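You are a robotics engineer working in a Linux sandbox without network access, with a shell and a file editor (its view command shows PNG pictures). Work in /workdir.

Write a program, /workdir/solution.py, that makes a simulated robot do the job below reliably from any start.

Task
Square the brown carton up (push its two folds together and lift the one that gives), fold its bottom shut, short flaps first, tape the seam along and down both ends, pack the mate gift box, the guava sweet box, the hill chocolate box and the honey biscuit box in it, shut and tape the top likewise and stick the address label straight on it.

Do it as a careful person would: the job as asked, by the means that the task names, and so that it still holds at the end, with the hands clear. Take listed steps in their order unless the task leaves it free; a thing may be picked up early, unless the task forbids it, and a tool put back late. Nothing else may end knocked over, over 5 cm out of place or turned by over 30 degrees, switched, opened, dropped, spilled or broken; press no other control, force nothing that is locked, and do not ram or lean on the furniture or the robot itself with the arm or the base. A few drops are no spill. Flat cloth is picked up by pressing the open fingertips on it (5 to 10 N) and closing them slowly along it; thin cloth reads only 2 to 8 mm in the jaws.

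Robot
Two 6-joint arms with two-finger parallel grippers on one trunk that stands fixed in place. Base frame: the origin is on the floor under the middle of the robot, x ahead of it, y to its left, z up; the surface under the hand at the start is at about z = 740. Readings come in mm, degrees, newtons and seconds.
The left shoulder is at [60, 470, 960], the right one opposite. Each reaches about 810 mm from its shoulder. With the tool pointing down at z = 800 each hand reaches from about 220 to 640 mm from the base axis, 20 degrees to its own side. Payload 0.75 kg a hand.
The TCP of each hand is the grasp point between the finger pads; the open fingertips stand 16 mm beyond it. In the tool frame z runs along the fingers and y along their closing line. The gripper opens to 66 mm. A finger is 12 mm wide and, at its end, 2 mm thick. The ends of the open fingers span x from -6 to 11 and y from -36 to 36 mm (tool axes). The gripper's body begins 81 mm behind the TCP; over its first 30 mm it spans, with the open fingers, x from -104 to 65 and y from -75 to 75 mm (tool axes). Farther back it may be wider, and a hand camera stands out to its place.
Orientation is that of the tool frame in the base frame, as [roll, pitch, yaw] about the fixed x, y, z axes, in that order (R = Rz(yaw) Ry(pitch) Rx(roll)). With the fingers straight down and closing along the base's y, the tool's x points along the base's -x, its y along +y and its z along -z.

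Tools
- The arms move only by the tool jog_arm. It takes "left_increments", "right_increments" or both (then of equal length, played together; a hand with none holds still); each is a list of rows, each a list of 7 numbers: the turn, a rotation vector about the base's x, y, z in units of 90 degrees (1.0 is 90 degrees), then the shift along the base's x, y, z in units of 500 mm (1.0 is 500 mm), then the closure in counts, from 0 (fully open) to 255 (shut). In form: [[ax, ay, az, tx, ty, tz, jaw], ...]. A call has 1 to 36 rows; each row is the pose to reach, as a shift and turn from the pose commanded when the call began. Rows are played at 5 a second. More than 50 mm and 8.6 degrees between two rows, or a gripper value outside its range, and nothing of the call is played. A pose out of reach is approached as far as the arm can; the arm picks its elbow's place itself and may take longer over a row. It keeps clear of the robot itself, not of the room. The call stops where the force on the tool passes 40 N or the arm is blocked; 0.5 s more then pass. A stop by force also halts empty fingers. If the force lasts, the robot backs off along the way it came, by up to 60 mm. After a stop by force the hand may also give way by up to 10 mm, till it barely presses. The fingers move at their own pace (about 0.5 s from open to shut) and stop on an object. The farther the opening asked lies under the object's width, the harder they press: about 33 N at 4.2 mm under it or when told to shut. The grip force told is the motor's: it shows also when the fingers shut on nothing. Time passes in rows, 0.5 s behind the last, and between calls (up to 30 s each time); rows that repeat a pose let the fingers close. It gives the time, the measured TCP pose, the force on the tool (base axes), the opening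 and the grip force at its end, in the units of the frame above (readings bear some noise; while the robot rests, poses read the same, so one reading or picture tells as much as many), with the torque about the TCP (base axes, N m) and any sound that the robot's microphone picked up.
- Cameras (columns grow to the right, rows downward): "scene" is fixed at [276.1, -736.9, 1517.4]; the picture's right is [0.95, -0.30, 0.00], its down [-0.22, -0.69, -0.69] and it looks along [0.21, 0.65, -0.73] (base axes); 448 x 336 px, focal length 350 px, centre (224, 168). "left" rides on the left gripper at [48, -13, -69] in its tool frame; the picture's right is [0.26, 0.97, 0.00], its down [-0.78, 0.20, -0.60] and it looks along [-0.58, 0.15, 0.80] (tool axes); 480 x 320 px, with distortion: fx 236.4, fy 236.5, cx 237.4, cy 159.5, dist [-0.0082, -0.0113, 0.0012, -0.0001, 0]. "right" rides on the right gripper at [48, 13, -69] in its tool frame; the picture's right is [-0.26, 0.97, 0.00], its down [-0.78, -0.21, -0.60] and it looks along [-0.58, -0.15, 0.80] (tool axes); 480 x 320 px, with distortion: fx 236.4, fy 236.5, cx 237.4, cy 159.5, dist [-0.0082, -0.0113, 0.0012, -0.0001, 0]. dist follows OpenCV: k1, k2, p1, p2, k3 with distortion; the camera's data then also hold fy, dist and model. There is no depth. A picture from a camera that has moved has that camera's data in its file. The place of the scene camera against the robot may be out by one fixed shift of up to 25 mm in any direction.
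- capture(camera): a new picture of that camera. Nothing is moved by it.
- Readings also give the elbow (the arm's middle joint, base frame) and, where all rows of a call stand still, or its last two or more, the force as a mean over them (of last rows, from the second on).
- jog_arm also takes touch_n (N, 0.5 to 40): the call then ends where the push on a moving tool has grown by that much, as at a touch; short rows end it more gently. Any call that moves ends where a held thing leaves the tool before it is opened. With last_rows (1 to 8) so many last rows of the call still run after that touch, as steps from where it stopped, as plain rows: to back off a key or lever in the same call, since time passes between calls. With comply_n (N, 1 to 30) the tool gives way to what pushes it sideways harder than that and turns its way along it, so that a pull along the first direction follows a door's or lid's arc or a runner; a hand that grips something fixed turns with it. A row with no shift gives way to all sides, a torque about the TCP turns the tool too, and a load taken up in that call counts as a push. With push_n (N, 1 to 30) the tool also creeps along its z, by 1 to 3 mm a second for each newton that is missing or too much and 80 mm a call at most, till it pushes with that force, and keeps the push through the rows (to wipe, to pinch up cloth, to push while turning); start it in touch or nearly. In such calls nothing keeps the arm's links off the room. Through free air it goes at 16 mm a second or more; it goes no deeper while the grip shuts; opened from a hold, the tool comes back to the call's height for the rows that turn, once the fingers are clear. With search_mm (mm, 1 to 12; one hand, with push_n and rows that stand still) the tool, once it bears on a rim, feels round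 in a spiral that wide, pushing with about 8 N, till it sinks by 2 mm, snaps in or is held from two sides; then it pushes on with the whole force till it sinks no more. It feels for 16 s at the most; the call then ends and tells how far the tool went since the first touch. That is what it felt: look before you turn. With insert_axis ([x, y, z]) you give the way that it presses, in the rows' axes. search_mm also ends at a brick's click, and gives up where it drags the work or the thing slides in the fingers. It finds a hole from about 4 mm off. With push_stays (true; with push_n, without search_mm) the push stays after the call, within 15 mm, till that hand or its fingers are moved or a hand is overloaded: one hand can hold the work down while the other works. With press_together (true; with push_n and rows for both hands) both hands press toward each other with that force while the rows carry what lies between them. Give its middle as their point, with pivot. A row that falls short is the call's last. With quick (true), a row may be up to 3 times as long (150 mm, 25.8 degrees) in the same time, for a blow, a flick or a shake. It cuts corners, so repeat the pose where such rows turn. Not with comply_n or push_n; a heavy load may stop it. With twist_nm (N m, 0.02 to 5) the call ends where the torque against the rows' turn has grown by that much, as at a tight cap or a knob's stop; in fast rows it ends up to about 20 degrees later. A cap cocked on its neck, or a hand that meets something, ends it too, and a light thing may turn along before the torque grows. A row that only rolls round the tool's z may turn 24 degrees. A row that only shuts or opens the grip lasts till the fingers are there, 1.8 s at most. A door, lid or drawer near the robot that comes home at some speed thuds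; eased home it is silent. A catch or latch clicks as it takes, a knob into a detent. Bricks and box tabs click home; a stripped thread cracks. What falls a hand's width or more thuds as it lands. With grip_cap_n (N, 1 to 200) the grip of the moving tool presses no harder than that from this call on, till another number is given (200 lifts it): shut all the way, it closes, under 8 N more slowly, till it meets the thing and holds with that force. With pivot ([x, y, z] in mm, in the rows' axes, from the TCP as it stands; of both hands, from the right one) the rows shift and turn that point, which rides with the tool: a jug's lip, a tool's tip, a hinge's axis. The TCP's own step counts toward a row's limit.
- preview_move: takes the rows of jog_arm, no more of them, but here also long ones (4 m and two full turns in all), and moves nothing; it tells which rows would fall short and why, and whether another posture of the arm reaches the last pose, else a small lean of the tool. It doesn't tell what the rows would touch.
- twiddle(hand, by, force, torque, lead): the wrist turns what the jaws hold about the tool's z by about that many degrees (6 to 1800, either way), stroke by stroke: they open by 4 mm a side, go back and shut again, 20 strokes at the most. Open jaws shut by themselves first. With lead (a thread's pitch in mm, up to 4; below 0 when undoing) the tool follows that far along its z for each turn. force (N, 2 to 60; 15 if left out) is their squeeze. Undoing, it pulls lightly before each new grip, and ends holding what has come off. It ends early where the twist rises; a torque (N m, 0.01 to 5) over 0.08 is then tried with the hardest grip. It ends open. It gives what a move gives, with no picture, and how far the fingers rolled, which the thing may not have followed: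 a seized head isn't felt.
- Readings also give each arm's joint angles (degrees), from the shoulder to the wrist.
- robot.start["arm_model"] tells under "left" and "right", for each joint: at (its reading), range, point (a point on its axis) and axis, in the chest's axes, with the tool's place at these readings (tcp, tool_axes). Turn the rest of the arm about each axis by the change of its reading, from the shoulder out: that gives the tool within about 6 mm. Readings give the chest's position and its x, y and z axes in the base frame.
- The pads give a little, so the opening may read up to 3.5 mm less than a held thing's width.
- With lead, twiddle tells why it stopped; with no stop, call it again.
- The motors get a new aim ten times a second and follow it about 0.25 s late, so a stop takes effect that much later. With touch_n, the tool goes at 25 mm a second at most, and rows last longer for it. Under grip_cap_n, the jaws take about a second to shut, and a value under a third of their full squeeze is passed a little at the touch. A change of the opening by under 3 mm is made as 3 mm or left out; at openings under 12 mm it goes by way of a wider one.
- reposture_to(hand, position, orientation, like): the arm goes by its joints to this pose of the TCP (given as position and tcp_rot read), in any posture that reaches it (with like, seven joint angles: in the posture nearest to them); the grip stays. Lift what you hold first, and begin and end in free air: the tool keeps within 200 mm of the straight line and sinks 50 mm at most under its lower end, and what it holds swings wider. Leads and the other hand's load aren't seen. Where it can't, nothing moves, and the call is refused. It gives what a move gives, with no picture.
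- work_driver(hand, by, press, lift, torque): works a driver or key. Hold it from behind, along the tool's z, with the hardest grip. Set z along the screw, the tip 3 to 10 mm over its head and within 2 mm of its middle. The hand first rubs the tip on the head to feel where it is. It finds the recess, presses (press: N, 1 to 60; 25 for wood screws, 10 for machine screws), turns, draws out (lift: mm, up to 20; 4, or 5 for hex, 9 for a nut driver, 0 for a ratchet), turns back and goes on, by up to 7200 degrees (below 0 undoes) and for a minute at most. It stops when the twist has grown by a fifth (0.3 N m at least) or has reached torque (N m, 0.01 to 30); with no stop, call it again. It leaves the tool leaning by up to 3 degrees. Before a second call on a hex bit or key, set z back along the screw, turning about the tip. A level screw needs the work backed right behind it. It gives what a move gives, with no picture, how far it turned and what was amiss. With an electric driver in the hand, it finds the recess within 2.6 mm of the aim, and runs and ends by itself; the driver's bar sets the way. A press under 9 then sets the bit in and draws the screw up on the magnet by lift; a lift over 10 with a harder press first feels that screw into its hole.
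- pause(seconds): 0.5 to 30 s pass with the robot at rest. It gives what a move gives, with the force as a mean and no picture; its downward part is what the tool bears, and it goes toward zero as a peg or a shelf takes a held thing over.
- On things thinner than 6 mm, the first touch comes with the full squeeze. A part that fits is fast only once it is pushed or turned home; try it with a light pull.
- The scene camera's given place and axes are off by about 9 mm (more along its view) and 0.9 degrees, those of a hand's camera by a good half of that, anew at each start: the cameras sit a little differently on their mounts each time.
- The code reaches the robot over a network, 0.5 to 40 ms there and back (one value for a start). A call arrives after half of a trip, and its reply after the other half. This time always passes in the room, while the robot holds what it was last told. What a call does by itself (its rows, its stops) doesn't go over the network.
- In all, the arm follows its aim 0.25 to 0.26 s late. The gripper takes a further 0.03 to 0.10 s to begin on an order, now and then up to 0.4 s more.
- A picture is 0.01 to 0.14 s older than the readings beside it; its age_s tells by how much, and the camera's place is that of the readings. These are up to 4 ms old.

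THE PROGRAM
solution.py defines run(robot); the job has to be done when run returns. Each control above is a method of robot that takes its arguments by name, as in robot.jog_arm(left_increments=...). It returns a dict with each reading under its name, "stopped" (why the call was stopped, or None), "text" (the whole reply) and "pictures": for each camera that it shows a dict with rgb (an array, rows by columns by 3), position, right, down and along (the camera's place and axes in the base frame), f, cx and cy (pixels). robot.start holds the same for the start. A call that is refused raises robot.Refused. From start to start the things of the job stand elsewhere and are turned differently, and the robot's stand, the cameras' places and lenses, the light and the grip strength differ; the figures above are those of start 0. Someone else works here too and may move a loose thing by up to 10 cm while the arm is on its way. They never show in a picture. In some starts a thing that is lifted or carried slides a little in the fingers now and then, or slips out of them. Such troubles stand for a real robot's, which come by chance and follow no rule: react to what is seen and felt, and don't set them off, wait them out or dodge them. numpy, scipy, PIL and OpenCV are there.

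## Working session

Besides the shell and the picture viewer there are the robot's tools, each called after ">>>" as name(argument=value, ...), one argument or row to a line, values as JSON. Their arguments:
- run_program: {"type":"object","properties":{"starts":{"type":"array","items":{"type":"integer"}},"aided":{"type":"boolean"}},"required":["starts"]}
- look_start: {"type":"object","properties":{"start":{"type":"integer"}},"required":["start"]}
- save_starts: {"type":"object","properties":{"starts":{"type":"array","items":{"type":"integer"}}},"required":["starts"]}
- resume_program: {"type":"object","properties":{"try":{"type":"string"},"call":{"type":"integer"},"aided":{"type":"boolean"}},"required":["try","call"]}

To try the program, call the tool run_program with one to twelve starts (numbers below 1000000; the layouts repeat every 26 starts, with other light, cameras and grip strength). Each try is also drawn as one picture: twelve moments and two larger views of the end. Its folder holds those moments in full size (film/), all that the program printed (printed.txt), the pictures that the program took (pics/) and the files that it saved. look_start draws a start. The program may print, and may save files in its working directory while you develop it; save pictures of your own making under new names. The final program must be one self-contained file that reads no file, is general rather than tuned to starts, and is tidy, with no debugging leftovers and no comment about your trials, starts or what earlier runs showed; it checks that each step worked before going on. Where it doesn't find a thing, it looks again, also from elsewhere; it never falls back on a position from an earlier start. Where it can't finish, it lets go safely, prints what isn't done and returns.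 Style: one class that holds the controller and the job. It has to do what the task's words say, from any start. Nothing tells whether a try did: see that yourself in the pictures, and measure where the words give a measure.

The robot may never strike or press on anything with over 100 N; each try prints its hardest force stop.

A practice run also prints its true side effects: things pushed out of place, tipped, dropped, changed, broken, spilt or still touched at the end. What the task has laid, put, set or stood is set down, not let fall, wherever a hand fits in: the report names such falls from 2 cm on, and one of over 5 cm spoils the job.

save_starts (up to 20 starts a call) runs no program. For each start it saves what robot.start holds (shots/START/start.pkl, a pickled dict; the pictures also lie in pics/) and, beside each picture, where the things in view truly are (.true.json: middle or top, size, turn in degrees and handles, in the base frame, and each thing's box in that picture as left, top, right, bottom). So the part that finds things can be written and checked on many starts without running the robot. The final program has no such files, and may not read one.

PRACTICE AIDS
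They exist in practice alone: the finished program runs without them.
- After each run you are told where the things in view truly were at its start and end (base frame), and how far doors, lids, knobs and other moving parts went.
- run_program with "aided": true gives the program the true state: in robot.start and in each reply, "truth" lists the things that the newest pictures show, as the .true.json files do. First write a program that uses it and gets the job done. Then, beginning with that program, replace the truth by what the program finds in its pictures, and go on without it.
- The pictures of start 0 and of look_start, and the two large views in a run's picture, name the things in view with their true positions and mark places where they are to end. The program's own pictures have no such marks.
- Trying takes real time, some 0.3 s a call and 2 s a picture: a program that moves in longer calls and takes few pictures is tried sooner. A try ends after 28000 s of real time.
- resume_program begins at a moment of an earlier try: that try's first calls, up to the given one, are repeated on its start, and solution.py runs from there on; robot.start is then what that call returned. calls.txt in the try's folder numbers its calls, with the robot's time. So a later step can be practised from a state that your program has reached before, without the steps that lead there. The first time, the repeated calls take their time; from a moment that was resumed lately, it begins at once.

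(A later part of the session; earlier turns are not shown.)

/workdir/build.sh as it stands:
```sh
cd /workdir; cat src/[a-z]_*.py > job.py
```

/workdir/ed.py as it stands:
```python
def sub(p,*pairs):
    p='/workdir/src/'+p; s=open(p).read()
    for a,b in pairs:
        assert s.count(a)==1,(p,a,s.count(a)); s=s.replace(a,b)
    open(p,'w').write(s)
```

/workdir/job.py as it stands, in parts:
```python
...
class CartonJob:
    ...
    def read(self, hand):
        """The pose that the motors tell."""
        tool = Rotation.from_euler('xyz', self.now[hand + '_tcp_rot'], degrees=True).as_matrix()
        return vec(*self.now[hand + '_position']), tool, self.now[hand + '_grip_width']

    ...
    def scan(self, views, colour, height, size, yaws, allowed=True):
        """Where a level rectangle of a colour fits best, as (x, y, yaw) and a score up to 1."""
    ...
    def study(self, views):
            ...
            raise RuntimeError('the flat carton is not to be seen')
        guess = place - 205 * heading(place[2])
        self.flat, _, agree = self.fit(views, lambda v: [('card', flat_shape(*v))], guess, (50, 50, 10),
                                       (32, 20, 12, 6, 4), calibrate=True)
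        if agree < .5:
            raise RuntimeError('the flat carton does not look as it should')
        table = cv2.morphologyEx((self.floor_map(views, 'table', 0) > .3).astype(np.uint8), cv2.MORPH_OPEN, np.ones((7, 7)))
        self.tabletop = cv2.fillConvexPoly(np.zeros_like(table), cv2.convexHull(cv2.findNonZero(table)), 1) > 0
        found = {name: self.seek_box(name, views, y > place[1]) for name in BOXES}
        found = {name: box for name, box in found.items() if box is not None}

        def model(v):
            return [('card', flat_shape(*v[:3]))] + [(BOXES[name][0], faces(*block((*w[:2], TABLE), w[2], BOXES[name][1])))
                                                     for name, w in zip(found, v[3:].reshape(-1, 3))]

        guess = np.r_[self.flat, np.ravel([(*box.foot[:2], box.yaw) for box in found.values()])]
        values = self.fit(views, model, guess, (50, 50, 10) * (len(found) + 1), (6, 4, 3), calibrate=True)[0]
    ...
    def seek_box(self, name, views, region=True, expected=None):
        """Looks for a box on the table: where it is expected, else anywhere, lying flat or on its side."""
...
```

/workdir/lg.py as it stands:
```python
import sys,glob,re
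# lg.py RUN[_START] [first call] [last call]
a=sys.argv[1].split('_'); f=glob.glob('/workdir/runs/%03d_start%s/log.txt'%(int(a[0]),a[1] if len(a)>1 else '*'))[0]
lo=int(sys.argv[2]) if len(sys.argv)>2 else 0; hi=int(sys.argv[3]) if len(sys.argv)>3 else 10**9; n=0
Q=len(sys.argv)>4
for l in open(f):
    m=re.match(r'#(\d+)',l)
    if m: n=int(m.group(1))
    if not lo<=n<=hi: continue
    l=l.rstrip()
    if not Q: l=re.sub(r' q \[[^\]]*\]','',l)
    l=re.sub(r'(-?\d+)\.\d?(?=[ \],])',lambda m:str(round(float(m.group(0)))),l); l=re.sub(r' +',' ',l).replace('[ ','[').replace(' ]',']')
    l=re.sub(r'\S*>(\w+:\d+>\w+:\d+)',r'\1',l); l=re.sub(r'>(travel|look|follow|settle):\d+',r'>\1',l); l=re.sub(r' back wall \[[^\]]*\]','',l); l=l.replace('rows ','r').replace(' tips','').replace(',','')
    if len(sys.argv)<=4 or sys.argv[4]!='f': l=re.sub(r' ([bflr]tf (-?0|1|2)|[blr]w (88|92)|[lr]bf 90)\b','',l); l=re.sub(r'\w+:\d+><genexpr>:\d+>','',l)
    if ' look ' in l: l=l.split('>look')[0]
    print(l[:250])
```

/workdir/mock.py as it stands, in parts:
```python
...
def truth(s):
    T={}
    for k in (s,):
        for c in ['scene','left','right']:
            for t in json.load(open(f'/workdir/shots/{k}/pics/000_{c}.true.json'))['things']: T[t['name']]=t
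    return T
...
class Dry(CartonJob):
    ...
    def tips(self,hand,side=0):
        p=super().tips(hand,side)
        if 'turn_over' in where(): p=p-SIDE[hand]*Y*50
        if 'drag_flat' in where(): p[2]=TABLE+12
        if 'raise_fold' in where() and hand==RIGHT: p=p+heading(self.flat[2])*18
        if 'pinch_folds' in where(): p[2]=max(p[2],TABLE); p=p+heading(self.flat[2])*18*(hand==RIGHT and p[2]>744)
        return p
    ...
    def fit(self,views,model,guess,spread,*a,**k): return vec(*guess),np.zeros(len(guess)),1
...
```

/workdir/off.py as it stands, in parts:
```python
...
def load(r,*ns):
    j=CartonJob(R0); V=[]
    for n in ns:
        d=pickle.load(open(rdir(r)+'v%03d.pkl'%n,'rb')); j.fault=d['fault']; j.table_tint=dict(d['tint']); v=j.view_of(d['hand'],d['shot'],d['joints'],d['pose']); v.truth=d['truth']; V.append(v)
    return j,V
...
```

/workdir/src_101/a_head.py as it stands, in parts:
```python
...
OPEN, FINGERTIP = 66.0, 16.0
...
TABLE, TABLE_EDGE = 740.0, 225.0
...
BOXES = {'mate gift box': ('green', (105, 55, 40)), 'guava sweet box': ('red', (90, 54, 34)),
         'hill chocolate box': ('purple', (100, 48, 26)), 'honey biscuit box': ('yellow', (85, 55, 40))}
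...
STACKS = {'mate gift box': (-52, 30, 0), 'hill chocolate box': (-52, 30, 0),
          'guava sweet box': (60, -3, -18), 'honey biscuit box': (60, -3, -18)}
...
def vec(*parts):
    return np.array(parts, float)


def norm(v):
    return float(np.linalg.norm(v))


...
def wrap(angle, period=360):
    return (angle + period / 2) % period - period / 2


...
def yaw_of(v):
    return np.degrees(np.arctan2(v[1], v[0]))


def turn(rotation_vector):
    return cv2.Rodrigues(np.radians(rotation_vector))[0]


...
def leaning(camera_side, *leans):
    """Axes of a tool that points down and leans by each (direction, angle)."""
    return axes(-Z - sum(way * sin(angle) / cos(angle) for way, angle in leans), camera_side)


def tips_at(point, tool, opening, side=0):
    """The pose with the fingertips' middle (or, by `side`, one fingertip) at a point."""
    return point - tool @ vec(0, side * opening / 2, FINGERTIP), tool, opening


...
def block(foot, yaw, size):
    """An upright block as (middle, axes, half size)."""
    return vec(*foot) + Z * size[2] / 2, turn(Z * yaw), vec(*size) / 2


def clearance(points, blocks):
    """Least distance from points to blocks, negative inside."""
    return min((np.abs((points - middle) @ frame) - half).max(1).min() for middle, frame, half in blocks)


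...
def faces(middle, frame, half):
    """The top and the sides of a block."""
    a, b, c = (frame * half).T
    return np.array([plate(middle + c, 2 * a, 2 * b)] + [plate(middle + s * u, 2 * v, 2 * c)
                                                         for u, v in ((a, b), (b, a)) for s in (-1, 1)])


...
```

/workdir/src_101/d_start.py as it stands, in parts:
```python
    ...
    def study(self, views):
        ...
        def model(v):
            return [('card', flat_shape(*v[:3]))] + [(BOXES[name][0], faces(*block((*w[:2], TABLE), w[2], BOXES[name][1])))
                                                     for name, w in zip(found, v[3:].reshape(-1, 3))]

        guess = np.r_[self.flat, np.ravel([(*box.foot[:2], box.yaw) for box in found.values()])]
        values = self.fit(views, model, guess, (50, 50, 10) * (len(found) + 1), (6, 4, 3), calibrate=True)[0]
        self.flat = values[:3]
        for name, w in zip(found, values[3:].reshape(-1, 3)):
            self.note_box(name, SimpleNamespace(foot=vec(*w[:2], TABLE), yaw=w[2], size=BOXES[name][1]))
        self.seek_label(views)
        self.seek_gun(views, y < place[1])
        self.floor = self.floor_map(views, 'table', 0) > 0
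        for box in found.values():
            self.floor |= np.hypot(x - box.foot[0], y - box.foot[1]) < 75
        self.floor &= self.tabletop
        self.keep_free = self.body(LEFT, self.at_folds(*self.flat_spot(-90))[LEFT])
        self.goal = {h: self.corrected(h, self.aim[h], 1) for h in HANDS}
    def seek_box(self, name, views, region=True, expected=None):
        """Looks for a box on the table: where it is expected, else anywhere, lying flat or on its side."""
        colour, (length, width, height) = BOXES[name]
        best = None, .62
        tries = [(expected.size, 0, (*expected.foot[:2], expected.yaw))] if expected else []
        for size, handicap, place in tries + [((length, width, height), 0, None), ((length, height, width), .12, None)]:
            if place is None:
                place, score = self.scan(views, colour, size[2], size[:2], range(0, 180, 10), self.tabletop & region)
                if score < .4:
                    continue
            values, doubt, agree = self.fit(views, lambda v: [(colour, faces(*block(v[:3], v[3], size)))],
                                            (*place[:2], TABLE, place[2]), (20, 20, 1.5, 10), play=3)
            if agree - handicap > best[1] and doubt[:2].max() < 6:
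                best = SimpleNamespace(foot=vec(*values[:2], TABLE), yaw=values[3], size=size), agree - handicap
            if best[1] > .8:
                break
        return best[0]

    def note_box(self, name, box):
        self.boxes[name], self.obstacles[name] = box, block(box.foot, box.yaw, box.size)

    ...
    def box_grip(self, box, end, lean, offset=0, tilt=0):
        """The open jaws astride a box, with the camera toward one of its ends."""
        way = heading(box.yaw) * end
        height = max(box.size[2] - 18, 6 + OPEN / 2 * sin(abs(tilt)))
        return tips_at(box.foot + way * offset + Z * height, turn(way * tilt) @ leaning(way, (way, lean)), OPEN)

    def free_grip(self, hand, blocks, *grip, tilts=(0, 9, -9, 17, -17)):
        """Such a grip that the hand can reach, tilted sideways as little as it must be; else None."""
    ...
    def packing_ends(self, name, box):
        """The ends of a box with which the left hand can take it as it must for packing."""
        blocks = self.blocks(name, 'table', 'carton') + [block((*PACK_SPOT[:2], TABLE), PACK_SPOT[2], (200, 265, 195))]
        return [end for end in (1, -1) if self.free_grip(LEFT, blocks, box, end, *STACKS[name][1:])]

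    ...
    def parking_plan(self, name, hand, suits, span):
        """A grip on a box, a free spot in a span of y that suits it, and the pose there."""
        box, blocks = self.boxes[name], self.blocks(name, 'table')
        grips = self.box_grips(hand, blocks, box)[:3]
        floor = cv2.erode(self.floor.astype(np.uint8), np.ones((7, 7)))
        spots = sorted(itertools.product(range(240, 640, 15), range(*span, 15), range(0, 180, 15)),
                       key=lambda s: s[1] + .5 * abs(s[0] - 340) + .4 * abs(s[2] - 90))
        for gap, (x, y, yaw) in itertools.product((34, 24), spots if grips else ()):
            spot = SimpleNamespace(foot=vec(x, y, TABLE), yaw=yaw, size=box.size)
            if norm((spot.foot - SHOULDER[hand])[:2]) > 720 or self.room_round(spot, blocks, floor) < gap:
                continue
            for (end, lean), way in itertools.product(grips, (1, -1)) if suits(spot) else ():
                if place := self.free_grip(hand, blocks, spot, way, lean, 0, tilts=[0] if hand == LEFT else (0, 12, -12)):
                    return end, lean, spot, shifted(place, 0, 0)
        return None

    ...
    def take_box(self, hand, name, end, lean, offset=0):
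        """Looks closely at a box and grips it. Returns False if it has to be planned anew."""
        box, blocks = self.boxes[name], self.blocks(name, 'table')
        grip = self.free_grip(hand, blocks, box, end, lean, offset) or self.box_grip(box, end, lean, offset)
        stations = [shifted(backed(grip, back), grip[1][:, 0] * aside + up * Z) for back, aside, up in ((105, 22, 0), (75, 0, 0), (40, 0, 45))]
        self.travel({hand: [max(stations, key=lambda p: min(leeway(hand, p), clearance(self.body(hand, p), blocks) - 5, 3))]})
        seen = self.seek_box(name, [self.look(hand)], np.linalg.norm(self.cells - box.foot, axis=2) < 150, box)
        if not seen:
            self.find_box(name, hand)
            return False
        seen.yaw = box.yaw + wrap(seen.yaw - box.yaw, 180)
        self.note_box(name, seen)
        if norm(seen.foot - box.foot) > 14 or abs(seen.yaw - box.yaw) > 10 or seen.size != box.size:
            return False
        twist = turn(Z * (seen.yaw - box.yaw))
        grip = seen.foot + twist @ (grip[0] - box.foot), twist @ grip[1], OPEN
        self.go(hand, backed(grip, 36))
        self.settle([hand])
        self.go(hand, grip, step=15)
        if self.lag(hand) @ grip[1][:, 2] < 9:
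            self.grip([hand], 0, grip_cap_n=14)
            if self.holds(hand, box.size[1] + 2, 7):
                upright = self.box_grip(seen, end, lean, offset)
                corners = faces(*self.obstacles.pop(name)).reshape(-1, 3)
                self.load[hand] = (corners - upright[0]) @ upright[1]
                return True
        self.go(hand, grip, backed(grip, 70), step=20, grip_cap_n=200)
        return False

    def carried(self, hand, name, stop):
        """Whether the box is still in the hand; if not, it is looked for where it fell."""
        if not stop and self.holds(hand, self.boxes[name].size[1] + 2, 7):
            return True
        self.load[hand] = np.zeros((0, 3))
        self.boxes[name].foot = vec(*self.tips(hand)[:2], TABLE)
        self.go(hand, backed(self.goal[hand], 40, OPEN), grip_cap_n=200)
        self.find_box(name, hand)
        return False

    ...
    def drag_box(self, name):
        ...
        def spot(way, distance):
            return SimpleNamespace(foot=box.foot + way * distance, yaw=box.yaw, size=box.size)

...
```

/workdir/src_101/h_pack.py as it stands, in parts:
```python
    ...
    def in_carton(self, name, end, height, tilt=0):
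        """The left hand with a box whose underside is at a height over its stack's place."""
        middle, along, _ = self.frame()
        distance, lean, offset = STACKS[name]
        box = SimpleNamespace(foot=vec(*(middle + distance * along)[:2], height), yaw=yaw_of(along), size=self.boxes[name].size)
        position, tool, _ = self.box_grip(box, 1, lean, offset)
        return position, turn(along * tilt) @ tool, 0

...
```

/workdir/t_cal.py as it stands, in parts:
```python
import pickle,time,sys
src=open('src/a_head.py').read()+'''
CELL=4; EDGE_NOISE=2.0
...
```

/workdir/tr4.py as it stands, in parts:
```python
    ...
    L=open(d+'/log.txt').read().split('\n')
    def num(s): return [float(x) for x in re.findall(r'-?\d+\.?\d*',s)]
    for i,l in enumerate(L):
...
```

```bash
cd /workdir; python3 lg.py 101_43 293 333 | grep -v "see_boxes\| look " | sed -E 's/front \[[^]]*\] [-0-9]+ [0-9]+//; s/ [bflr][bt]f [-0-9]+//g; s/ [blr]w (8|9)[0-9]//g; s/ sd \[[^]]*\]//; s/ t[0-9]+ / /' | awk '/^#/{if(l)print l; l=$0; next}{l=l" ;"$0}END{print l}' | cut -c1-260
```

```text
#293 <lambda>:1767>travel r6 | r [329 -335 1110] lag [-2 0 2] F [7 0 4] w 65.7 ; T  ;== step 12 stick the label on: call 293 sim 475 wall 1703
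#294 repose:531>travel r3 | l [438 138 1056] lag [2 0 4] F [-8 8 -5] w 65.9 ; T  address [555 25 815] -71 0 ; fit search:832>seek_label:790 [552 24 18] -> [552 25 19] agree 1.00
#297 stick_label:1735>take_label:1711 r2 | l [465 54 812] lag [2 0 3] F [-4 3 4] w 31.9 ; T  address [555 25 815] -71 0
#298 take_label:1712>settle r1 | l [468 53 814] lag [0 1 1] F [-4 3 4] w 31.9 ; T  address [555 25 815] -71 0
#299 stick_label:1735>take_label:1713 r4 | l [503 27 816] lag [1 1 0] F [-4 5 3] w 31.9 ; T  address [555 25 815] -71 0
#300 stick_label:1735>take_label:1715 r1 | l [504 26 816] lag [0 1 -1] F [-6 5 4] w 4.4 ; T  address [555 25 816] -71 0
#301 stick_label:1735>take_label:1716 r16 | l [490 40 816] lag [0 0 0] F [-4 4 3] w 5 ['stopped in row 7 (left hand): the force on the tool passed its limit at 40 N (the readings are from after the stop); the commanded pose is now the mea'] ; T  address [542 3
#303 stick_label:1736 r15 | l [384 -35 941] lag [1 0 0] F [1 -1 4] w 0 | r [387 -161 1092] lag [1 1 2] F [-6 -5 -6] w 65.7 ; T  address [513 -7 831] -97 15 ; fit stick_label:1739>see_label:1723 [367 -47 941 -22 58] -> [367 -47 941 -22 58] agree 0.00
#305 stick_label:1741 r3 | l [371 22 994] lag [0 2 2] F [4 -4 -3] w 65.9 ; T  address [513 -7 831] -97 15 ; fit search:832>seek_label:790 [516 -12 -12] -> [513 -9 -6] agree 0.62
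#309 stick_label:1735>take_label:1711 r2 | l [447 55 813] lag [2 -2 2] F [-3 3 3] w 31.9 ; T  address [513 -7 831] -97 15
#310 take_label:1712>settle r1 | l [451 54 815] lag [-2 -1 0] F [-3 3 4] w 31.9 ; T  address [513 -7 831] -97 15
#311 take_label:1712>settle r1 | l [449 52 815] lag [0 0 0] F [1 1 -1] w 31.9 ; T  address [513 -7 831] -97 15
#312 stick_label:1735>take_label:1713 r4 | l [470 13 816] lag [0 0 -1] F [-4 4 3] w 31.9 ; T  address [513 -7 830] -97 15
#313 stick_label:1735>take_label:1715 r1 | l [470 10 820] lag [0 3 -5] F [-6 6 5] w 1.3 ; T  address [513 -9 826] -98 2
#314 stick_label:1735>take_label:1716 r16 | l [392 20 973] lag [-2 2 2] F [4 -4 -4] w 0.2 ; T  address [429 6 950] -99 31
#315 stick_label:1736 r14 | l [385 -37 941] lag [0 2 0] F [0 0 3] w 0 | r [385 -161 1092] lag [3 1 2] F [-7 -7 -5] w 65.7 ; T  address [417 -58 918] -114 32
#316 stick_label:1738>settle r1 | l [384 -37 940] lag [1 2 0] F [4 -5 -2] w 0.2 ; T  address [417 -58 917] -115 32
#317 stick_label:1738>settle r1 | l [385 -34 940] lag [0 0 2] F [3 -5 -3] w 0.2 ; T  address [418 -55 916] -114 32 ; fit stick_label:1739>see_label:1723 [367 -47 941 -22 58] -> [363 -48 941 -21 34] agree 0.58
#319 stick_label:1745 r10 | l [376 -27 858] lag [-2 -4 0] F [2 -1 2] w 0.2 ; T  address [412 -55 856] -114 16
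#320 stick_label:1746>travel r4 | r [432 -73 913] lag [-1 -2 3] F [2 0 3] w 4.8 ; T  address [412 -55 856] -114 16
#321 stick_label:1747 r6 | r [430 -73 849] lag [1 -1 -8] F [-2 -2 8] w 4.6 ; T  address [412 -55 855] -114 15
#322 stick_label:1748 r3 | r [421 -64 850] lag [10 -10 -8] F [-2 -1 9] w 59.8 ; T  address [413 -54 855] -113 15
#323 stick_label:1749 r6 | l [364 9 857] lag [1 -1 1] F [4 -5 -4] w 14.3 ; T  address [413 -52 848] -113 5
#324 stick_label:1750 r4 | l [350 78 916] lag [-1 -1 0] F [3 -4 -4] w 14.3 ; T  address [413 -52 847] -113 5
#325 stick_label:1751 r9 | r [387 -57 849] lag [1 0 -8] F [0 -2 10] w 4.0 ; T  address [413 -52 845] -113 0
#326 stick_label:1752 r3 | r [379 -50 849] lag [9 -7 -8] F [-3 0 9] w 59.2 ; T  address [425 -53 845] -114 0
#327 stick_label:1753 r3 | r [383 -57 925] lag [5 0 1] F [-1 0 -3] w 59.8 ; T  address [425 -53 845] -114 0
#329 overview:1015>travel r6 | l [325 187 1116] lag [1 1 2] F [-1 0 -3] w 66 | r [325 -336 1115] lag [2 1 -3] F [2 1 -2] w 65.9 ; T  address [425 -53 845] -114 0 ; fit see_carton:1255>find_card:1029 [402 -102 66 3 90 90 90 90] -> [406 -104 68 3 90 90 90 90] ag
```

```bash
cd /workdir; grep -h "trap_short_flaps:[0-9]* rows 16 | l" runs/098_start*/log.txt runs/101_start*/log.txt | sed -E 's/.*lag/lag/; s/ w .*//' | tr -s ' ' | tr '\n' ';' | cut -c1-1500; echo; cat src/e_open.py
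```

```text
lag [ 1.4 3. -17.1] F [-2.5 3. 6.1];lag [ -2. 2.6 -20.1] F [-3.5 9.7 9.9];lag [ 4. 1.6 -17.9] F [-3.5 6. 7.7];lag [ 2.9 3.6 -18.2] F [-3.4 5.4 7. ];lag [ 1.8 3.1 -16.4] F [-3.7 2.8 5.9];lag [ -4.4 -0.7 -24.9] F [-6.9 20.4 14.8];lag [ 3.1 2.2 -15.5] F [-3.7 2.9 6. ];lag [ -3.2 3.9 -16.4] F [-1.5 7.5 7.6];lag [ 1.5 2.8 -16.9] F [-0.8 -0.6 4.4];lag [ 0.3 -0.6 -18.3] F [-3.1 5.9 2.3];lag [ 3.3 2.2 -17. ] F [-3.2 6.2 6.8];lag [ 0.7 1.3 -17.8] F [-3.2 3.5 4.7];lag [ 3.8 0.8 -15. ] F [-3.9 7. 5. ];lag [ 1.6 2.8 -11.9] F [-3.9 8. 4.5];lag [ 4.2 1.7 -14. ] F [-2.7 5.6 6.4];lag [ 2.8 4. -17.6] F [-3.2 4.2 5.8];lag [ -2. 1.6 -18.8] F [-3.8 11.2 8.8];lag [ 4.9 2. -18.7] F [-4.3 4.5 4.3];lag [ 1.5 3.3 -18.2] F [-2. 2.3 5.5];lag [ -0.9 2.4 -18.4] F [-3.4 2.6 5.2];lag [ -2.8 -0.2 -20.6] F [-6.8 15.5 12.8];lag [ 3.2 2.2 -15.2] F [-3.3 3. 5.3];lag [ -1.1 1.6 -19. ] F [-4.7 9.6 7.9];lag [ 2.5 2.2 -19. ] F [-4. 3.4 6.2];lag [-13.3 0.8 -59.3] F [-2.3 13.5 26.2];lag [ 2.6 2.1 -17.4] F [-2.7 6. 5.6];lag [ 2.4 2.5 -16.9] F [-2.5 2.6 5.7];lag [ -2. 0.8 -16.9] F [-1.4 8.7 8. ];lag [ 3.5 2.8 -14.1] F [-3.2 6.2 5.5];lag [ -3.8 0.6 -17.9] F [-4.3 11.8 9. ];lag [ 2. 3. -19.6] F [-2.2 2.8 6.9];lag [ -0.5 3.8 -19.2] F [-2.3 5. 7.9];lag [ 1.5 2.6 -19.6] F [-2.4 3.8 6.7];

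    # Opening the carton

    def overview(self):
        self.travel({h: [self.resting(h)] for h in HANDS})
        views = [self.look(h) for h in HANDS]
        self.see_boxes(views[:1])
        return views

    def find_card(self, views, shape, guesses, strides, spread):
        """Fits a model of the carton; looks again from higher up if the views do not bear it out."""
        for rise in (0, 50, 95):
            if rise:
                self.travel({h: [shifted(self.resting(h), vec(-.3, -SIDE[h] * .5, 1) * rise)] for h in HANDS})
                views = [self.look(h) for h in HANDS]
            best = None, .5
            for guess, share in itertools.product(guesses, (1, 0)):
                start = self.cover(views, lambda v: shape(*v), guess, np.multiply(strides, share))
                values, _, agree = self.fit(views, lambda v: [('card', shape(*v))], start, spread, (10, 6, 4) if share else (24, 14, 8, 4))
                best = max(best, (values, agree), key=lambda fit: fit[1])
                if agree > .7:
                    break
            if best[0] is not None:
                return best[0]
        raise RuntimeError('the carton is not to be seen as it should be')

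    def see_flat(self, views):
        """Finds the carton that lies flat or, after a try that failed, ajar."""
        if self.ajar:
            *place, self.ajar = self.find_card(views, tube_shape, [(*self.flat, self.ajar)], (8, 8, 2, 4), (30, 30, 10, 10))
        else:
            *place, _ = self.find_card(views, flat_shape, [(*self.flat, 0)], (8, 8, 2, 0), (30, 30, 10, 10))
        self.flat = vec(*place)

    def see_tube(self, views, guesses):
        self.tube = self.find_card(views, tube_shape, guesses, (8, 8, 2, 4), (30, 30, 10, 20))
        corners = tube_shape(*self.tube).reshape(-1, 3)
        self.obstacles['carton'] = block((*corners.mean(0)[:2], TABLE), self.tube[2],
                                         (np.ptp(corners @ heading(self.tube[2])), 275, np.ptp(corners[:, 2])))

    def at_fold(self, hand, point, yaw, opening=OPEN, lean=17):
        """A hand that leans away from the flat carton, with its lower fingertip at a point."""
        out = heading(yaw) * SIDE[hand]
        return tips_at(point, leaning(-heading(yaw + 90), (out, lean)), opening, -SIDE[hand])

    def at_folds(self, x, y, yaw, heights=(TABLE, TABLE)):
        """Both hands with a fingertip just outside a fold."""
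        return {LEFT: self.at_fold(LEFT, vec(x, y, heights[0]) - 14 * heading(yaw), yaw, 0, 42),
                RIGHT: self.at_fold(RIGHT, vec(x, y, heights[1]) + 424 * heading(yaw), yaw)}

    def flat_cost(self, x, y, yaw):
        """How ill a place of the flat carton suits the work on it."""
        fold, u, w = vec(x, y, TABLE + 5), heading(yaw), heading(yaw + 90)
        rim = np.array([fold + u * a + w * b + Z * max(z, -a) for a in range(-75, 421, 25) for b in range(-138, 139, 46) for z in (0, 70)])
        blocks = self.blocks('table', 'carton', *BOXES)
        gaps = [clearance(rim, blocks) - 14] + [clearance(self.body(*hand), blocks) - 8 for hand in self.at_folds(x, y, yaw).items()]
        gaps += [x - 355, 435 - x, y + 112, 3 * (8 - abs(yaw + 90))]
        return (abs(x - 395) + abs(y + 10) + abs(yaw + 90)) / 10 - 4 * sum(min(0, gap) for gap in gaps)

    def flat_spot(self, yaw):
        return vec(*min(itertools.product(range(360, 500, 7), range(-105, 56, 10), [yaw]), key=lambda s: self.flat_cost(*s)))

    def on_flat(self, hand, place, distance, lean):
        """Shut fingers on the flat carton, at a distance from its left fold, leaning toward their shoulder."""
        point = vec(*place[:2], TABLE + 12) + heading(place[2]) * distance
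        return tips_at(point, leaning(-X, (unit((SHOULDER[hand] - point) * (1, 1, 0)), lean)), 0)

    def drag_flat(self, holds, spot):
        """Slides the flat carton with a press that goes by each arm's reach, as it is stiffer near its shoulder."""
        def pose(hand, share, shift):
            return shifted(self.on_flat(hand, self.flat + (spot - self.flat) * share, *holds[hand]), shift)

        rise = 60 + 2 * HALF_WIDTH * sin(self.ajar)
        self.travel({LEFT: [self.resting(LEFT)]} | {h: [pose(h, 0, rise * Z)] for h in holds})
        self.move({h: [pose(h, 0, 5 * Z)] for h in holds}, step=20, hold=1)
        self.feel_down(holds)
        press = {h: vec(-6, 0, self.tips(h)[2] - TABLE - 12 - norm((self.tips(h) - SHOULDER[h])[:2]) / 68) for h in holds}
        self.move({h: [pose(h, k, press[h]) for k in (0, .35, .7, 1.06)] for h in holds}, step=18, swing=4, hold=1)
        self.move({h: [shifted(self.pose(h), rise * Z, 0)] for h in holds})
        self.flat = spot

    def place_flat(self):
        """Brings the flat carton to where both hands reach its folds freely; only two hands can turn it."""
        for attempt in range(8):
            self.see_flat(self.overview())
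            spot = self.flat_spot(-90)
            lean = next((a for a in range(10, 45, 3) if all(leeway(LEFT, shifted(self.on_flat(LEFT, place, 45, a), up * Z)) > 3
                                                            for place in (self.flat, spot) for up in (0, 70))), None)
            spot = spot if lean else self.flat_spot(self.flat[2])
            in_place = (self.flat_cost(*self.flat) < self.flat_cost(*spot) + 12 + 6 * attempt
                        or norm((spot - self.flat) * (1, 1, 3)) < 14 + 4 * attempt)
            self.keep_free = self.body(LEFT, self.at_folds(*(self.flat if in_place else spot))[LEFT])
            if self.make_room():
                continue
            if in_place:
                return
            self.drag_flat({LEFT: (45, lean), RIGHT: (245, 10)} if lean else {RIGHT: (205, 0)}, spot)

    def pinch_folds(self, lift):
        """Sets a fingertip of each hand against a fold. Returns the carton's right foot, or None if that fails.

        The folds only give if they are pushed on the line between the two sheets, `lift` over the table."""
        def poses(*heights):
            return {h: [self.at_folds(*self.flat, z)[h] for z in heights] for h in HANDS}

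        self.travel(poses((TABLE + 75,) * 2))
        before = self.flat
        self.see_flat([self.look(h) for h in HANDS])
        u = heading(self.flat[2])
        if abs((self.flat - before)[:2] @ u[:2]) > 11 or norm(self.flat - before) > 35:
            return None
        self.move(poses((TABLE + 22,) * 2, (TABLE + 4,) * 2), step=18)
        self.feel_down(HANDS)
        floor = vec(*(self.tips(h, -SIDE[h])[2] for h in HANDS))
        if floor.max() < TABLE + 20:
            self.move(poses(floor + (-4, lift)))
            self.settle([RIGHT], 1.5, 3)
            for push in (40, 10, 8, 8):
                self.go(RIGHT, shifted(self.goal[RIGHT], -push * u), step=10)
                if self.lag(RIGHT) @ -u > 12:
                    return vec(*self.tips(RIGHT, -1)[:2], floor[1] + 4) - 2 * HALF_WIDTH * u
        self.move({h: [shifted(self.pose(h), 70 * Z)] for h in HANDS})
        return None

    def on_wall(self, foot, *arc, opening=OPEN, on_top=False):
        """The right hand round the carton's right foot, through (angle, push, press, lean).

        Its outer fingertip follows the fold; with `on_top`, its inner one follows the upper wall."""
        u = heading(self.flat[2])
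        foot = foot + on_top * (4 * Z - 46 * u)
        return [tips_at(foot + 2 * HALF_WIDTH * (u * cos(angle) + Z * sin(angle)) - push * u - press * Z,
                        leaning(np.cross(u, Z), (u, lean)), opening, 1 if on_top else -1) for angle, push, press, lean in arc]

    def swing_wall(self, foot, *arc, opening=OPEN, on_top=False, **options):
        return self.go(RIGHT, *self.on_wall(foot, *arc, opening=opening, on_top=on_top), **options)

    def raise_fold(self, foot):
        """Lifts the right fold, pushes till it gives and takes the walls upright. Returns the right foot, or None."""
        u, stop, span = heading(self.flat[2]), self.tips(LEFT), norm(self.tips(RIGHT, -1) - self.tips(LEFT))
        self.swing_wall(foot, (2, 16, 0, 17), (9, 18, 0, 17), step=8)
        for push in (36, 48):
            stopped = self.swing_wall(foot, *((a, p, 0, 17) for a, p in ((9, push), (9, push), (10, push), (19, 30), (29, 22))), step=8, hold=1)
            if norm(self.tips(RIGHT, -1) - self.tips(LEFT)) < span - 7 and self.lag(RIGHT) @ -u > 5:
                self.swing_wall(foot, *((a, 10 - a / 10, 3, 17) for a in (36, 46, 56, 66, 76, 85)), opening=46, step=14)
                if norm(self.lag(RIGHT)) < 30:
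                    return foot + ((self.tips(LEFT) - stop) @ u) * u
                break
            if stopped or self.lag(RIGHT) @ -u < 5:
                break
        self.swing_wall(foot, (28, -8, 0, 17), (2, -26, 0, 17), (2, -40, -80, 17), step=20)
        self.go(LEFT, shifted(self.goal[LEFT], 70 * Z - 30 * u))
        return None

    def raise_again(self):
        """Takes the walls of a carton that stands ajar upright, against the left hand. Returns the right foot."""
        u = heading(self.flat[2])
        foot = vec(*self.flat[:2], TABLE + 3) + 2 * HALF_LENGTH * u
        over, down = (self.at_folds(*self.flat, (z, z))[LEFT] for z in (TABLE + 75, TABLE + 6))
        self.travel({LEFT: [over], RIGHT: self.on_wall(foot, (self.ajar, -24, -60, 17))})
        self.move({LEFT: [down], RIGHT: self.on_wall(foot, (self.ajar, -24, 10, 17))}, step=18)
        self.feel_down([LEFT])
        foot += ((self.tips(LEFT) - foot) @ u + 2 * HALF_LENGTH + 3) * u
        self.swing_wall(foot, *((a, 4, 10, 17) for a in np.linspace(self.ajar, 85, 7)), step=12)
        self.swing_wall(foot, (85, 4, 10, 17), opening=46)
        return foot

    def bend_walls(self, foot):
        """Takes the upright walls well over, as they spring back.

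        First the inner fingertip holds the upper wall, so that the outer one can get behind the right wall.
        Its press also keeps the carton from sliding once the left hand has made way."""
        u = heading(self.flat[2])
        self.swing_wall(foot, (86, 2, 5, 8), (87, 2, 12, 1), (88, 2, 17, -6), opening=46, on_top=True, step=10, hold=1)
        press = 17 + np.clip(13 + self.lag(RIGHT)[2], -5, 7)
        self.swing_wall(foot, (89, 2, press, -4), (91, 2, press, 6), (94, 2, press, 18), on_top=True, step=10)
        self.go(LEFT, shifted(self.goal[LEFT], 60 * Z - 45 * u), shifted(self.goal[LEFT], 190 * Z - 150 * u), step=40)
        self.swing_wall(foot, *((a, 4, press - up, 18) for a, up in ((101, 0), (110, 3), (119, 6), (127, 8), (135, 9), (135, 9))), on_top=True, step=15)
        self.obstacles['carton'] = block((*(foot - 90 * u)[:2], TABLE), self.flat[2], (320, 275, 172))
        self.swing_wall(foot, *((a, 0, press - up, 18) for a, up in ((122, 13), (108, 15), (94, 17), (80, 21), (68, 39), (68, 99))), on_top=True, step=20)

    def square_up(self):
        for lift in (10, 8, 12, 10, 7, 10):
            self.place_flat()
            foot = self.raise_again() if self.ajar else self.pinch_folds(lift)
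            foot = foot if foot is None or self.ajar else self.raise_fold(foot)
            if foot is None:
                continue
            self.bend_walls(foot)
            left_foot = foot - 2 * HALF_LENGTH * heading(self.flat[2])
            self.see_tube(self.overview(), [(*left_foot[:2], self.flat[2], angle) for angle in (70, 35, 3)])
            if self.tube[3] > 55:
                return
            del self.obstacles['carton']
            self.flat, self.ajar = self.tube[:3], self.tube[3] * (self.tube[3] > 10)
        raise RuntimeError('the carton does not open')

    def hanging(self, hinge, yaw, tip, opening=0):
        """The right hand on the long flap by which the opened carton is tipped upright."""
        axis, side, out = (turn(Z * yaw) @ turn(Y * tip)).T
        way = axis * cos(20) + side * sin(20)
        return hinge - 64 * axis - 10 * side, axes(way, np.cross(way, out)), opening

    def stand_up(self):
        """Takes the opened carton by its upper bottom flap and stands it bottom up."""
        for _ in range(3):
            x, y, yaw, angle = self.tube
            u, yaw = heading(yaw), yaw + 90
            wall = 2 * HALF_WIDTH * (u * cos(angle) + Z * sin(angle))
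            hinge = vec(x, y, TABLE + 3) + HALF_LENGTH * u + wall - WALL / 2 * heading(yaw)
            self.travel({RIGHT: [backed(self.hanging(hinge + up * Z, yaw, 12, OPEN), 52) for up in (110, -12)]}, step=60)
            self.go(RIGHT, self.hanging(hinge - 6 * Z, yaw, 7, OPEN), step=20)
            self.go(RIGHT, self.hanging(hinge - 2 * Z, yaw, 4), hold=4)
            if self.holds(RIGHT, 4, 2.2):
                break
            self.go(RIGHT, *(backed(self.hanging(hinge + up * Z, yaw, 12, OPEN), 52) for up in (-12, 110)))
            self.see_tube(self.overview(), [self.tube])
        else:
            raise RuntimeError('the flap is not to be gripped')
        to_middle = HALF_WIDTH * vec(-sin(angle), cos(angle), 0)
        start, end = vec(440, -135, 990) + to_middle, vec(*BOTTOM_SPOT[:2], 975)
        way = [self.hanging(vec(x, hinge[1] + (-135 - hinge[1]) * tip / 90, z), yaw * (1 - tip / 90), tip)
               for x, z, tip in ((hinge[0] - 5, 960, 10), (365, 1000, 35), (400, 1000, 65), (440, 990, 90))]
        for share in np.linspace(.125, 1, 8):
            yaw = (BOTTOM_SPOT[2] - 180) * share
            way.append(self.hanging(start + (end - start) * share - turn(Z * yaw) @ to_middle, yaw, 90))
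        self.go(RIGHT, *way, shifted(way[-1], -30 * Z), step=24, swing=7.5, hold=3)
        self.settle([RIGHT], tries=1)
        self.go(RIGHT, shifted(way[-1], -51 * Z), step=8, hold=1)
        self.grip([RIGHT], 40)
        self.go(RIGHT, backed(self.goal[RIGHT], 70))
        self.note_carton(TABLE + 2 * FLAP + WALL - 86, (*BOTTOM_SPOT, angle - 90, 0, 0, 0, 0))
        self.see_carton(self.overview())
```

```bash
cd /workdir; cat > /tmp/e1.py <<'E'
from ed import sub
sub('a_head.py',
('''def clearance(points, blocks):''','''def askew(size, x, y, z, yaw, roll, pitch):
    """A block that is tilted about its middle."""
    middle, frame, half = block((x, y, z), yaw, size)
    return middle, frame @ turn(Y * pitch) @ turn(X * roll), half


def box_at(size, x, y, yaw, z=TABLE, roll=0, pitch=0):
    """A box by the middle of its underside; one that is propped up on something is higher, and may be tilted."""
    return SimpleNamespace(size=size, foot=vec(x, y, z), yaw=yaw, roll=roll, pitch=pitch)


def clearance(points, blocks):'''))
sub('d_start.py',
("self.note_box(name, SimpleNamespace(foot=vec(*w[:2], TABLE), yaw=w[2], size=BOXES[name][1]))","self.note_box(name, box_at(BOXES[name][1], *w))"),
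('''        """Looks for a box on the table: where it is expected, else anywhere, lying flat or on its side."""
        colour, (length, width, height) = BOXES[name]
        best = None, .62
        tries = [(expected.size, 0, (*expected.foot[:2], expected.yaw))] if expected else []
        for size, handicap, place in tries + [((length, width, height), 0, None), ((length, height, width), .12, None)]:
            if place is None:
                place, score = self.scan(views, colour, size[2], size[:2], range(0, 180, 10), self.tabletop & region)
                if score < .4:
                    continue
            values, doubt, agree = self.fit(views, lambda v: [(colour, faces(*block(v[:3], v[3], size)))],
                                            (*place[:2], TABLE, place[2]), (20, 20, 1.5, 10), play=3)
            if agree - handicap > best[1] and doubt[:2].max() < 6:
                best = SimpleNamespace(foot=vec(*values[:2], TABLE), yaw=values[3], size=size), agree - handicap
            if best[1] > .8:
                break
        return best[0]
''','''        """Looks for a box: where it is expected, else anywhere, lying flat, on its side or propped up."""
        colour, flat = BOXES[name]

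        def guesses():
            if expected:
                yield expected, 0
            for size, ways in ((flat, [(0, 0, 0, 0)]), ((flat[0], flat[2], flat[1]), [(.12, 0, 0, 0)]),
                               (flat, [(.2, 36, 0, 0), (.2, 24, 0, 28), (.2, 24, 0, -28), (.2, 14, 32, 0), (.2, 14, -32, 0)])):
                place, score = self.scan(views, colour, size[2] + ways[0][1] / 2, size[:2], range(0, 180, 10), self.tabletop & region)
                for handicap, up, *tilt in ways if score > .4 else ():
                    yield box_at(size, *place, TABLE + up, *tilt), handicap

        best = None, .62
        for box, handicap in guesses():
            propped = box.foot[2] > TABLE
            (x, y, z, yaw, *tilt), doubt, agree = self.fit(
                views, lambda v: [(colour, faces(*askew(box.size, *v)))], (*box.foot, box.yaw, box.roll, box.pitch),
                (20, 20, 12, 10, 12, 12) if propped else (20, 20, 1.5, 10, .1, .1), (24,) * propped + (14, 8, 4, 3), play=3)
            if agree - handicap > best[1] and doubt[:2].max() < 6:
                best = box_at(box.size, x, y, yaw, *((z, *tilt) if z > TABLE + 8 else ())), agree - handicap
            if best[1] > .78:
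                break
        return best[0]
'''),
("        return tips_at(box.foot + way * offset + Z * height, turn(way * tilt) @ leaning(way, (way, lean)), OPEN)",
 "        return tips_at(box.foot + way * offset + Z * height, turn(way * (tilt + end * box.roll)) @ leaning(way, (way, lean)), OPEN)"),
("        return [end for end in (1, -1) if self.free_grip(LEFT, blocks, box, end, *STACKS[name][1:])]",
 "        return [end for end in (1, -1) if box.foot[2] == TABLE and self.free_grip(LEFT, blocks, box, end, *STACKS[name][1:])]"),
("spot = SimpleNamespace(foot=vec(x, y, TABLE), yaw=yaw, size=box.size)","spot = box_at(box.size, x, y, yaw)"),
("        seen.yaw = box.yaw + wrap(seen.yaw - box.yaw, 180)\n        self.note_box(name, seen)\n        if norm(seen.foot - box.foot) > 14 or abs(seen.yaw - box.yaw) > 10 or seen.size != box.size:",
 "        self.note_box(name, seen)\n        if norm(seen.foot - box.foot) > 14 or abs(wrap(seen.yaw - box.yaw)) > 10 or seen.size != box.size:"),
("        self.boxes[name].foot = vec(*self.tips(hand)[:2], TABLE)","        self.boxes[name] = box_at(self.boxes[name].size, *self.tips(hand)[:2], 0)"),
("            return SimpleNamespace(foot=box.foot + way * distance, yaw=box.yaw, size=box.size)","            return box_at(box.size, *(box.foot + way * distance)[:2], box.yaw, box.foot[2])"),
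)
sub('h_pack.py',
("        box = SimpleNamespace(foot=vec(*(middle + distance * along)[:2], height), yaw=yaw_of(along), size=self.boxes[name].size)",
 "        box = box_at(self.boxes[name].size, *(middle + distance * along)[:2], yaw_of(along), height)"))
E
cp -r src src_101b 2>/dev/null; PYTHONPATH=. python3 /tmp/e1.py; grep -n "seen.yaw\|SimpleNamespace" src/*.py; cat ed.py; cat mock.py | head -60
```

```text
src/a_head.py:9:from types import SimpleNamespace
src/a_head.py:210:    return SimpleNamespace(size=size, foot=vec(x, y, z), yaw=yaw, roll=roll, pitch=pitch)
src/c_see.py:11:        view = SimpleNamespace(hand=hand, lens=lens, rgb=rgb, joints=joints, eye=vec(*shot['position']),
src/c_see.py:117:        return SimpleNamespace(view=view, face=face[good], edge=edge[good], share=share[good, None],
src/d_start.py:210:        if norm(seen.foot - box.foot) > 14 or abs(wrap(seen.yaw - box.yaw)) > 10 or seen.size != box.size:
src/d_start.py:212:        twist = turn(Z * (seen.yaw - box.yaw))
src/f_flaps.py:5:        self.carton = SimpleNamespace(rim=rim, place=vec(*values[:3]), shear=values[3], flaps=vec(*values[4:]))
def sub(p,*pairs):
    p='/workdir/src/'+p; s=open(p).read()
    for a,b in pairs:
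        assert s.count(a)==1,(p,a,s.count(a)); s=s.replace(a,b)
    open(p,'w').write(s)
"""kinematic dry run of job.py: python3 mock.py START..."""
import sys,pickle,json,traceback,time
sys.path.insert(0,'/workdir')
from job import *
import job
np.set_printoptions(precision=0,suppress=True,linewidth=200)
def where(): return '>'.join('%s:%d'%(f.name,f.lineno) for f in traceback.extract_stack() if f.filename.endswith('job.py') and f.name not in('go','move','grip','send','run','<lambda>','<genexpr>'))[-70:]
def truth(s):
    T={}
    for k in (s,):
        for c in ['scene','left','right']:
            for t in json.load(open(f'/workdir/shots/{k}/pics/000_{c}.true.json'))['things']: T[t['name']]=t
    return T
from scipy.spatial import cKDTree
def _box(x,y,d): return np.array(list(itertools.product(*[np.linspace(a,b,2+int((b-a)/9)) for a,b in (x,y,d)])))
_fix=np.vstack([_box((-22,22),(-78,78),(90,121)),_box((-125,-22),(-25,25),(109,156)),_box((42,65),(-22,22),(83,110)),_box((-30,30),(-30,30),(121,240))])
def dense(pose):
    F=[(x*(6+.4*min(d,57)),sd*(pose[2]/2+y*(2+.5*min(d,57))),d) for d in range(0,80,8) for x in (-1,0,1) for y in (0,1) for sd in (-1,1)]
    return (np.vstack([F,_fix])*(1,1,-1)+Z*16)@pose[1].T+pose[0]
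def hands(a,b):
    A,B=dense(a),dense(b); d,i=cKDTree(A).query(B); k=d.argmin(); return d[k]-20,'left part',(A[i[k]]-a[0])@a[1],'right part',(B[k]-b[0])@b[1],'left at',a[0]
class Rob:
    class Refused(Exception): pass
    def __init__(s,n):
        s.start=pickle.load(open(f'/workdir/shots/{n}/start.pkl','rb')); s.r={k:v for k,v in s.start.items() if k!='pictures'}; s.t=0; s.calls=0; s.pics=0; s.j=None; s.seen=set()
        s.cmd={h:(vec(*s.r[h+'_position'])+Z*8,np.diag([-1.,1,-1]),66) for h in HANDS}
    def warn(s,kind,*a):
        w=where()
        if '_gun:' in w and kind in('right gun','right table'): return
        if 'drag_flat' in w and 'table' in kind or kind=='hands' and a[0]>-4: return
        if (w,kind) not in s.seen: s.seen.add((w,kind)); print('  ',w,kind,*a)
    def put(s,h,pose,q):
        p=nudged(h,pose,q,sag(q)); s.cmd[h]=pose
        s.r[h+'_position']=p[0]; s.r[h+'_tcp_rot']=Rotation.from_matrix(p[1]).as_euler('xyz',degrees=True); s.r[h+'_grip_width']=pose[2]; s.r[h+'_joint angles']=np.insert(q,2,0)
    def out(s): s.calls+=1; return dict(s.r,stopped=None,text="heard: rip, snap",time_s=s.t)
    def jog_arm(s,**kw):
        c0=dict(s.cmd); hs=[h for h in HANDS if h+'_increments' in kw]; n=len(kw[hs[0]+'_increments']); worst={}
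        for k in range(n):
            for h in hs:
                w=np.array(kw[h+'_increments'][k]); pose=(c0[h][0]+w[3:6]*500,turn(w[:3]*90)@c0[h][1],66*(1-w[6]/255)); f=3 if kw.get('quick') else 1
                assert steps(s.cmd[h],pose,50*f,8.6*f)<=1,'row too long'
                q0=np.delete(s.r[h+'_joint angles'],2); fl=min((False,True),key=lambda f:np.abs(inverse(h,pose,f)-q0).sum()); q=inverse(h,pose,fl)
                def note(kind,v,*a):
                    if v<0 and v<worst.get(kind,(0,))[0]: worst[kind]=(round(v),)+a
                note(h+' reach',leeway(h,pose,fl)-1.5,pose[0],q); note(h+' jump',60-np.abs(q-q0).max(),q0,q)
                s.put(h,pose,q); P=s.j.body(h,pose)
                for name,b in s.j.obstacles.items():
                    if name=='table': note(h+' table',clearance(P[8:],[b])+6,pose[0])
                    elif 'take_box' in where() and 'box' in name: pass
                    elif name!='carton' or kw.get('quick'): note(h+' '+name,clearance(P,[b])+(0 if name!='carton' else 6),pose[0])
            if norm(s.cmd[LEFT][0]-s.cmd[RIGHT][0])<400: note('hands',*hands(s.cmd[LEFT],s.cmd[RIGHT]))
        for k,v in worst.items(): s.warn(k,*v)
        s.t+=n*.2+.5; return s.out()
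    def reposture_to(s,hand,position,orientation,like):
        pose=(vec(*position),Rotation.from_euler('xyz',orientation,degrees=True).as_matrix(),s.cmd[hand][2]); q=np.delete(like,2)
        if leeway(hand,pose,q[4]<0)<2: s.warn('repost reach',q)
        s.put(hand,pose,q); s.t+=4; return s.out()
    def pause(s,seconds): s.t+=seconds; return s.out()
import os; RETRY=os.environ.get('RETRY')
class Dry(CartonJob):
```

```bash
cd /workdir; sh build.sh; cat > t_box.py <<'E'
import sys,re,time
from off import *
runs=sys.argv[1:]
for d in sorted(sum([glob.glob('runs/%s'%r) for r in runs],[])):
    r=d[5:].replace('start',''); L=open(d+'/log.txt').read().split('\n')
    st=pickle.load(open(d+'/ck01.pkl','rb'))[1]
    for i,l in enumerate(L):
        m=re.match(r'#(\d+) look (\w+) \S*(take_box|find_box|search)\S*look',l)
        if not m or 'seek_box' not in L[i+1]: continue
        n=int(m.group(1)); j,(v,)=load(r,n); j.tabletop=st['tabletop']
        g=[float(x) for x in re.findall(r'-?\d+\.?\d*',L[i+1].split('[')[1].split(']')[0])]
        c=[(norm(vec(*v.truth[k]['centre'][:2])-g[:2]),k) for k in BOXES if k in v.truth]
        if not c: continue
        name=min(c)[1]; T=v.truth[name]; t=time.time()
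        exp=box_at(BOXES[name][1],g[0],g[1],g[3]) if m.group(3)=='take_box' else None
        b=j.seek_box(name,[v],np.linalg.norm(j.cells[...,:2]-g[:2],axis=2)<150,exp)
        odd=b is None or b.foot[2]>TABLE or T.get('tilt',0)>3 or norm(b.foot[:2]-T['centre'][:2])>14
        if odd: print(r,n,m.group(3),name[:5],'true',T['centre'],T.get('yaw'),T.get('tilt'),'->',b and (b.foot+Z*b.size[2]/2,round(b.yaw),round(b.roll),round(b.pitch),b.size),'%.1fs'%(time.time()-t),flush=True)
E
(python3 t_box.py '101_start3*' > /tmp/b1.txt & python3 t_box.py '101_start[24]*' > /tmp/b2.txt; wait); cat /tmp/b1.txt /tmp/b2.txt
```

```text
Traceback (most recent call last):
Traceback (most recent call last):
  File "/workdir/t_box.py", line 16, in <module>
    b=j.seek_box(name,[v],np.linalg.norm(j.cells[...,:2]-g[:2],axis=2)<150,exp)
  File "/workdir/job.py", line 785, in seek_box
    (20, 20, 12, 10, 12, 12) if propped else (20, 20, 1.5, 10, .1, .1), (24,) * propped + (14, 8, 4, 3), play=3)
                                                                        ~~~~~~^~~~~~~~~
TypeError: can't multiply sequence by non-int of type 'numpy.bool'
  File "/workdir/t_box.py", line 16, in <module>
    b=j.seek_box(name,[v],np.linalg.norm(j.cells[...,:2]-g[:2],axis=2)<150,exp)
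  File "/workdir/job.py", line 785, in seek_box
    (20, 20, 12, 10, 12, 12) if propped else (20, 20, 1.5, 10, .1, .1), (24,) * propped + (14, 8, 4, 3), play=3)
                                                                        ~~~~~~^~~~~~~~~
TypeError: can't multiply sequence by non-int of type 'numpy.bool'
```

```bash
cd /workdir; cat > /tmp/e2.py <<'E'
from ed import sub
sub('d_start.py',
("""            propped = box.foot[2] > TABLE
            (x, y, z, yaw, *tilt), doubt, agree = self.fit(
                views, lambda v: [(colour, faces(*askew(box.size, *v)))], (*box.foot, box.yaw, box.roll, box.pitch),
                (20, 20, 12, 10, 12, 12) if propped else (20, 20, 1.5, 10, .1, .1), (24,) * propped + (14, 8, 4, 3), play=3)
""","""            leeways = ((20, 20, 12, 10, 12, 12), (24, 14, 8, 4, 3)) if box.foot[2] > TABLE else ((20, 20, 1.5, 10, .1, .1), (14, 8, 4, 3))
            (x, y, z, yaw, *tilt), doubt, agree = self.fit(views, lambda v: [(colour, faces(*askew(box.size, *v)))],
                                                           (*box.foot, box.yaw, box.roll, box.pitch), *leeways, play=3)
"""))
E
PYTHONPATH=. python3 /tmp/e2.py; sh build.sh; (python3 t_box.py '101_start3*' > /tmp/b1.txt & python3 t_box.py '101_start[24]*' > /tmp/b2.txt; wait); cat /tmp/b1.txt /tmp/b2.txt
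```

```text
101_30 219 take_box mate  true [346.0, 308.0, 786.0] 92.0 34 -> (array([347. , 297.4, 786. ]), 92, 1, 26, (105, 55, 40)) 0.3s
101_30 221 search mate  true [346.0, 308.0, 786.0] 92.0 34 -> (array([352.8, 301.7, 760. ]), 97, 0, 0, (105, 55, 40)) 0.1s
101_30 223 take_box mate  true [346.0, 308.0, 786.0] 92.0 34 -> (array([346.8, 296.8, 786.2]), 92, 1, 24, (105, 55, 40)) 0.3s
101_30 225 search mate  true [346.0, 308.0, 786.0] 92.0 34 -> (array([349.7, 304.5, 777.5]), 91, -2, 31, (105, 55, 40)) 0.3s
101_30 227 take_box mate  true [346.0, 308.0, 786.0] 92.0 34 -> (array([347.3, 298.1, 785.2]), 92, -1, 27, (105, 55, 40)) 0.3s
101_30 229 search mate  true [346.0, 308.0, 786.0] 92.0 34 -> (array([351.1, 302.5, 760. ]), 96, 0, 0, (105, 55, 40)) 0.1s
101_30 231 take_box mate  true [346.0, 308.0, 786.0] 92.0 34 -> (array([347.5, 297.2, 785.3]), 92, -1, 26, (105, 55, 40)) 0.3s
101_30 233 search mate  true [346.0, 308.0, 786.0] 92.0 34 -> (array([351. , 301.7, 760. ]), 96, 0, 0, (105, 55, 40)) 0.1s
101_30 235 take_box mate  true [346.0, 308.0, 786.0] 92.0 34 -> (array([347.3, 296.8, 786.4]), 92, 0, 24, (105, 55, 40)) 0.3s
101_30 237 search mate  true [346.0, 308.0, 786.0] 92.0 34 -> (array([351.4, 300.4, 760. ]), 95, 0, 0, (105, 55, 40)) 0.1s
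101_30 239 take_box mate  true [346.0, 308.0, 786.0] 92.0 34 -> (array([347. , 297.9, 785.8]), 92, 0, 26, (105, 55, 40)) 0.3s
101_30 241 search mate  true [346.0, 308.0, 786.0] 92.0 34 -> (array([351. , 300.2, 760. ]), 94, 0, 0, (105, 55, 40)) 0.1s
101_31 183 take_box guava true [477.0, 296.0, 757.0] -6.0 0 -> (array([490.4, 288.8, 757. ]), -7, 0, 0, (90, 54, 34)) 0.0s
101_31 195 take_box hill  true [438.0, 173.0, 753.0] 106.0 0 -> (array([447.9, 161.6, 753. ]), 104, 0, 0, (100, 48, 26)) 0.0s
101_40 25 take_box guava true [387.0, 225.0, 757.0] 4.0 0 -> None 0.2s
```

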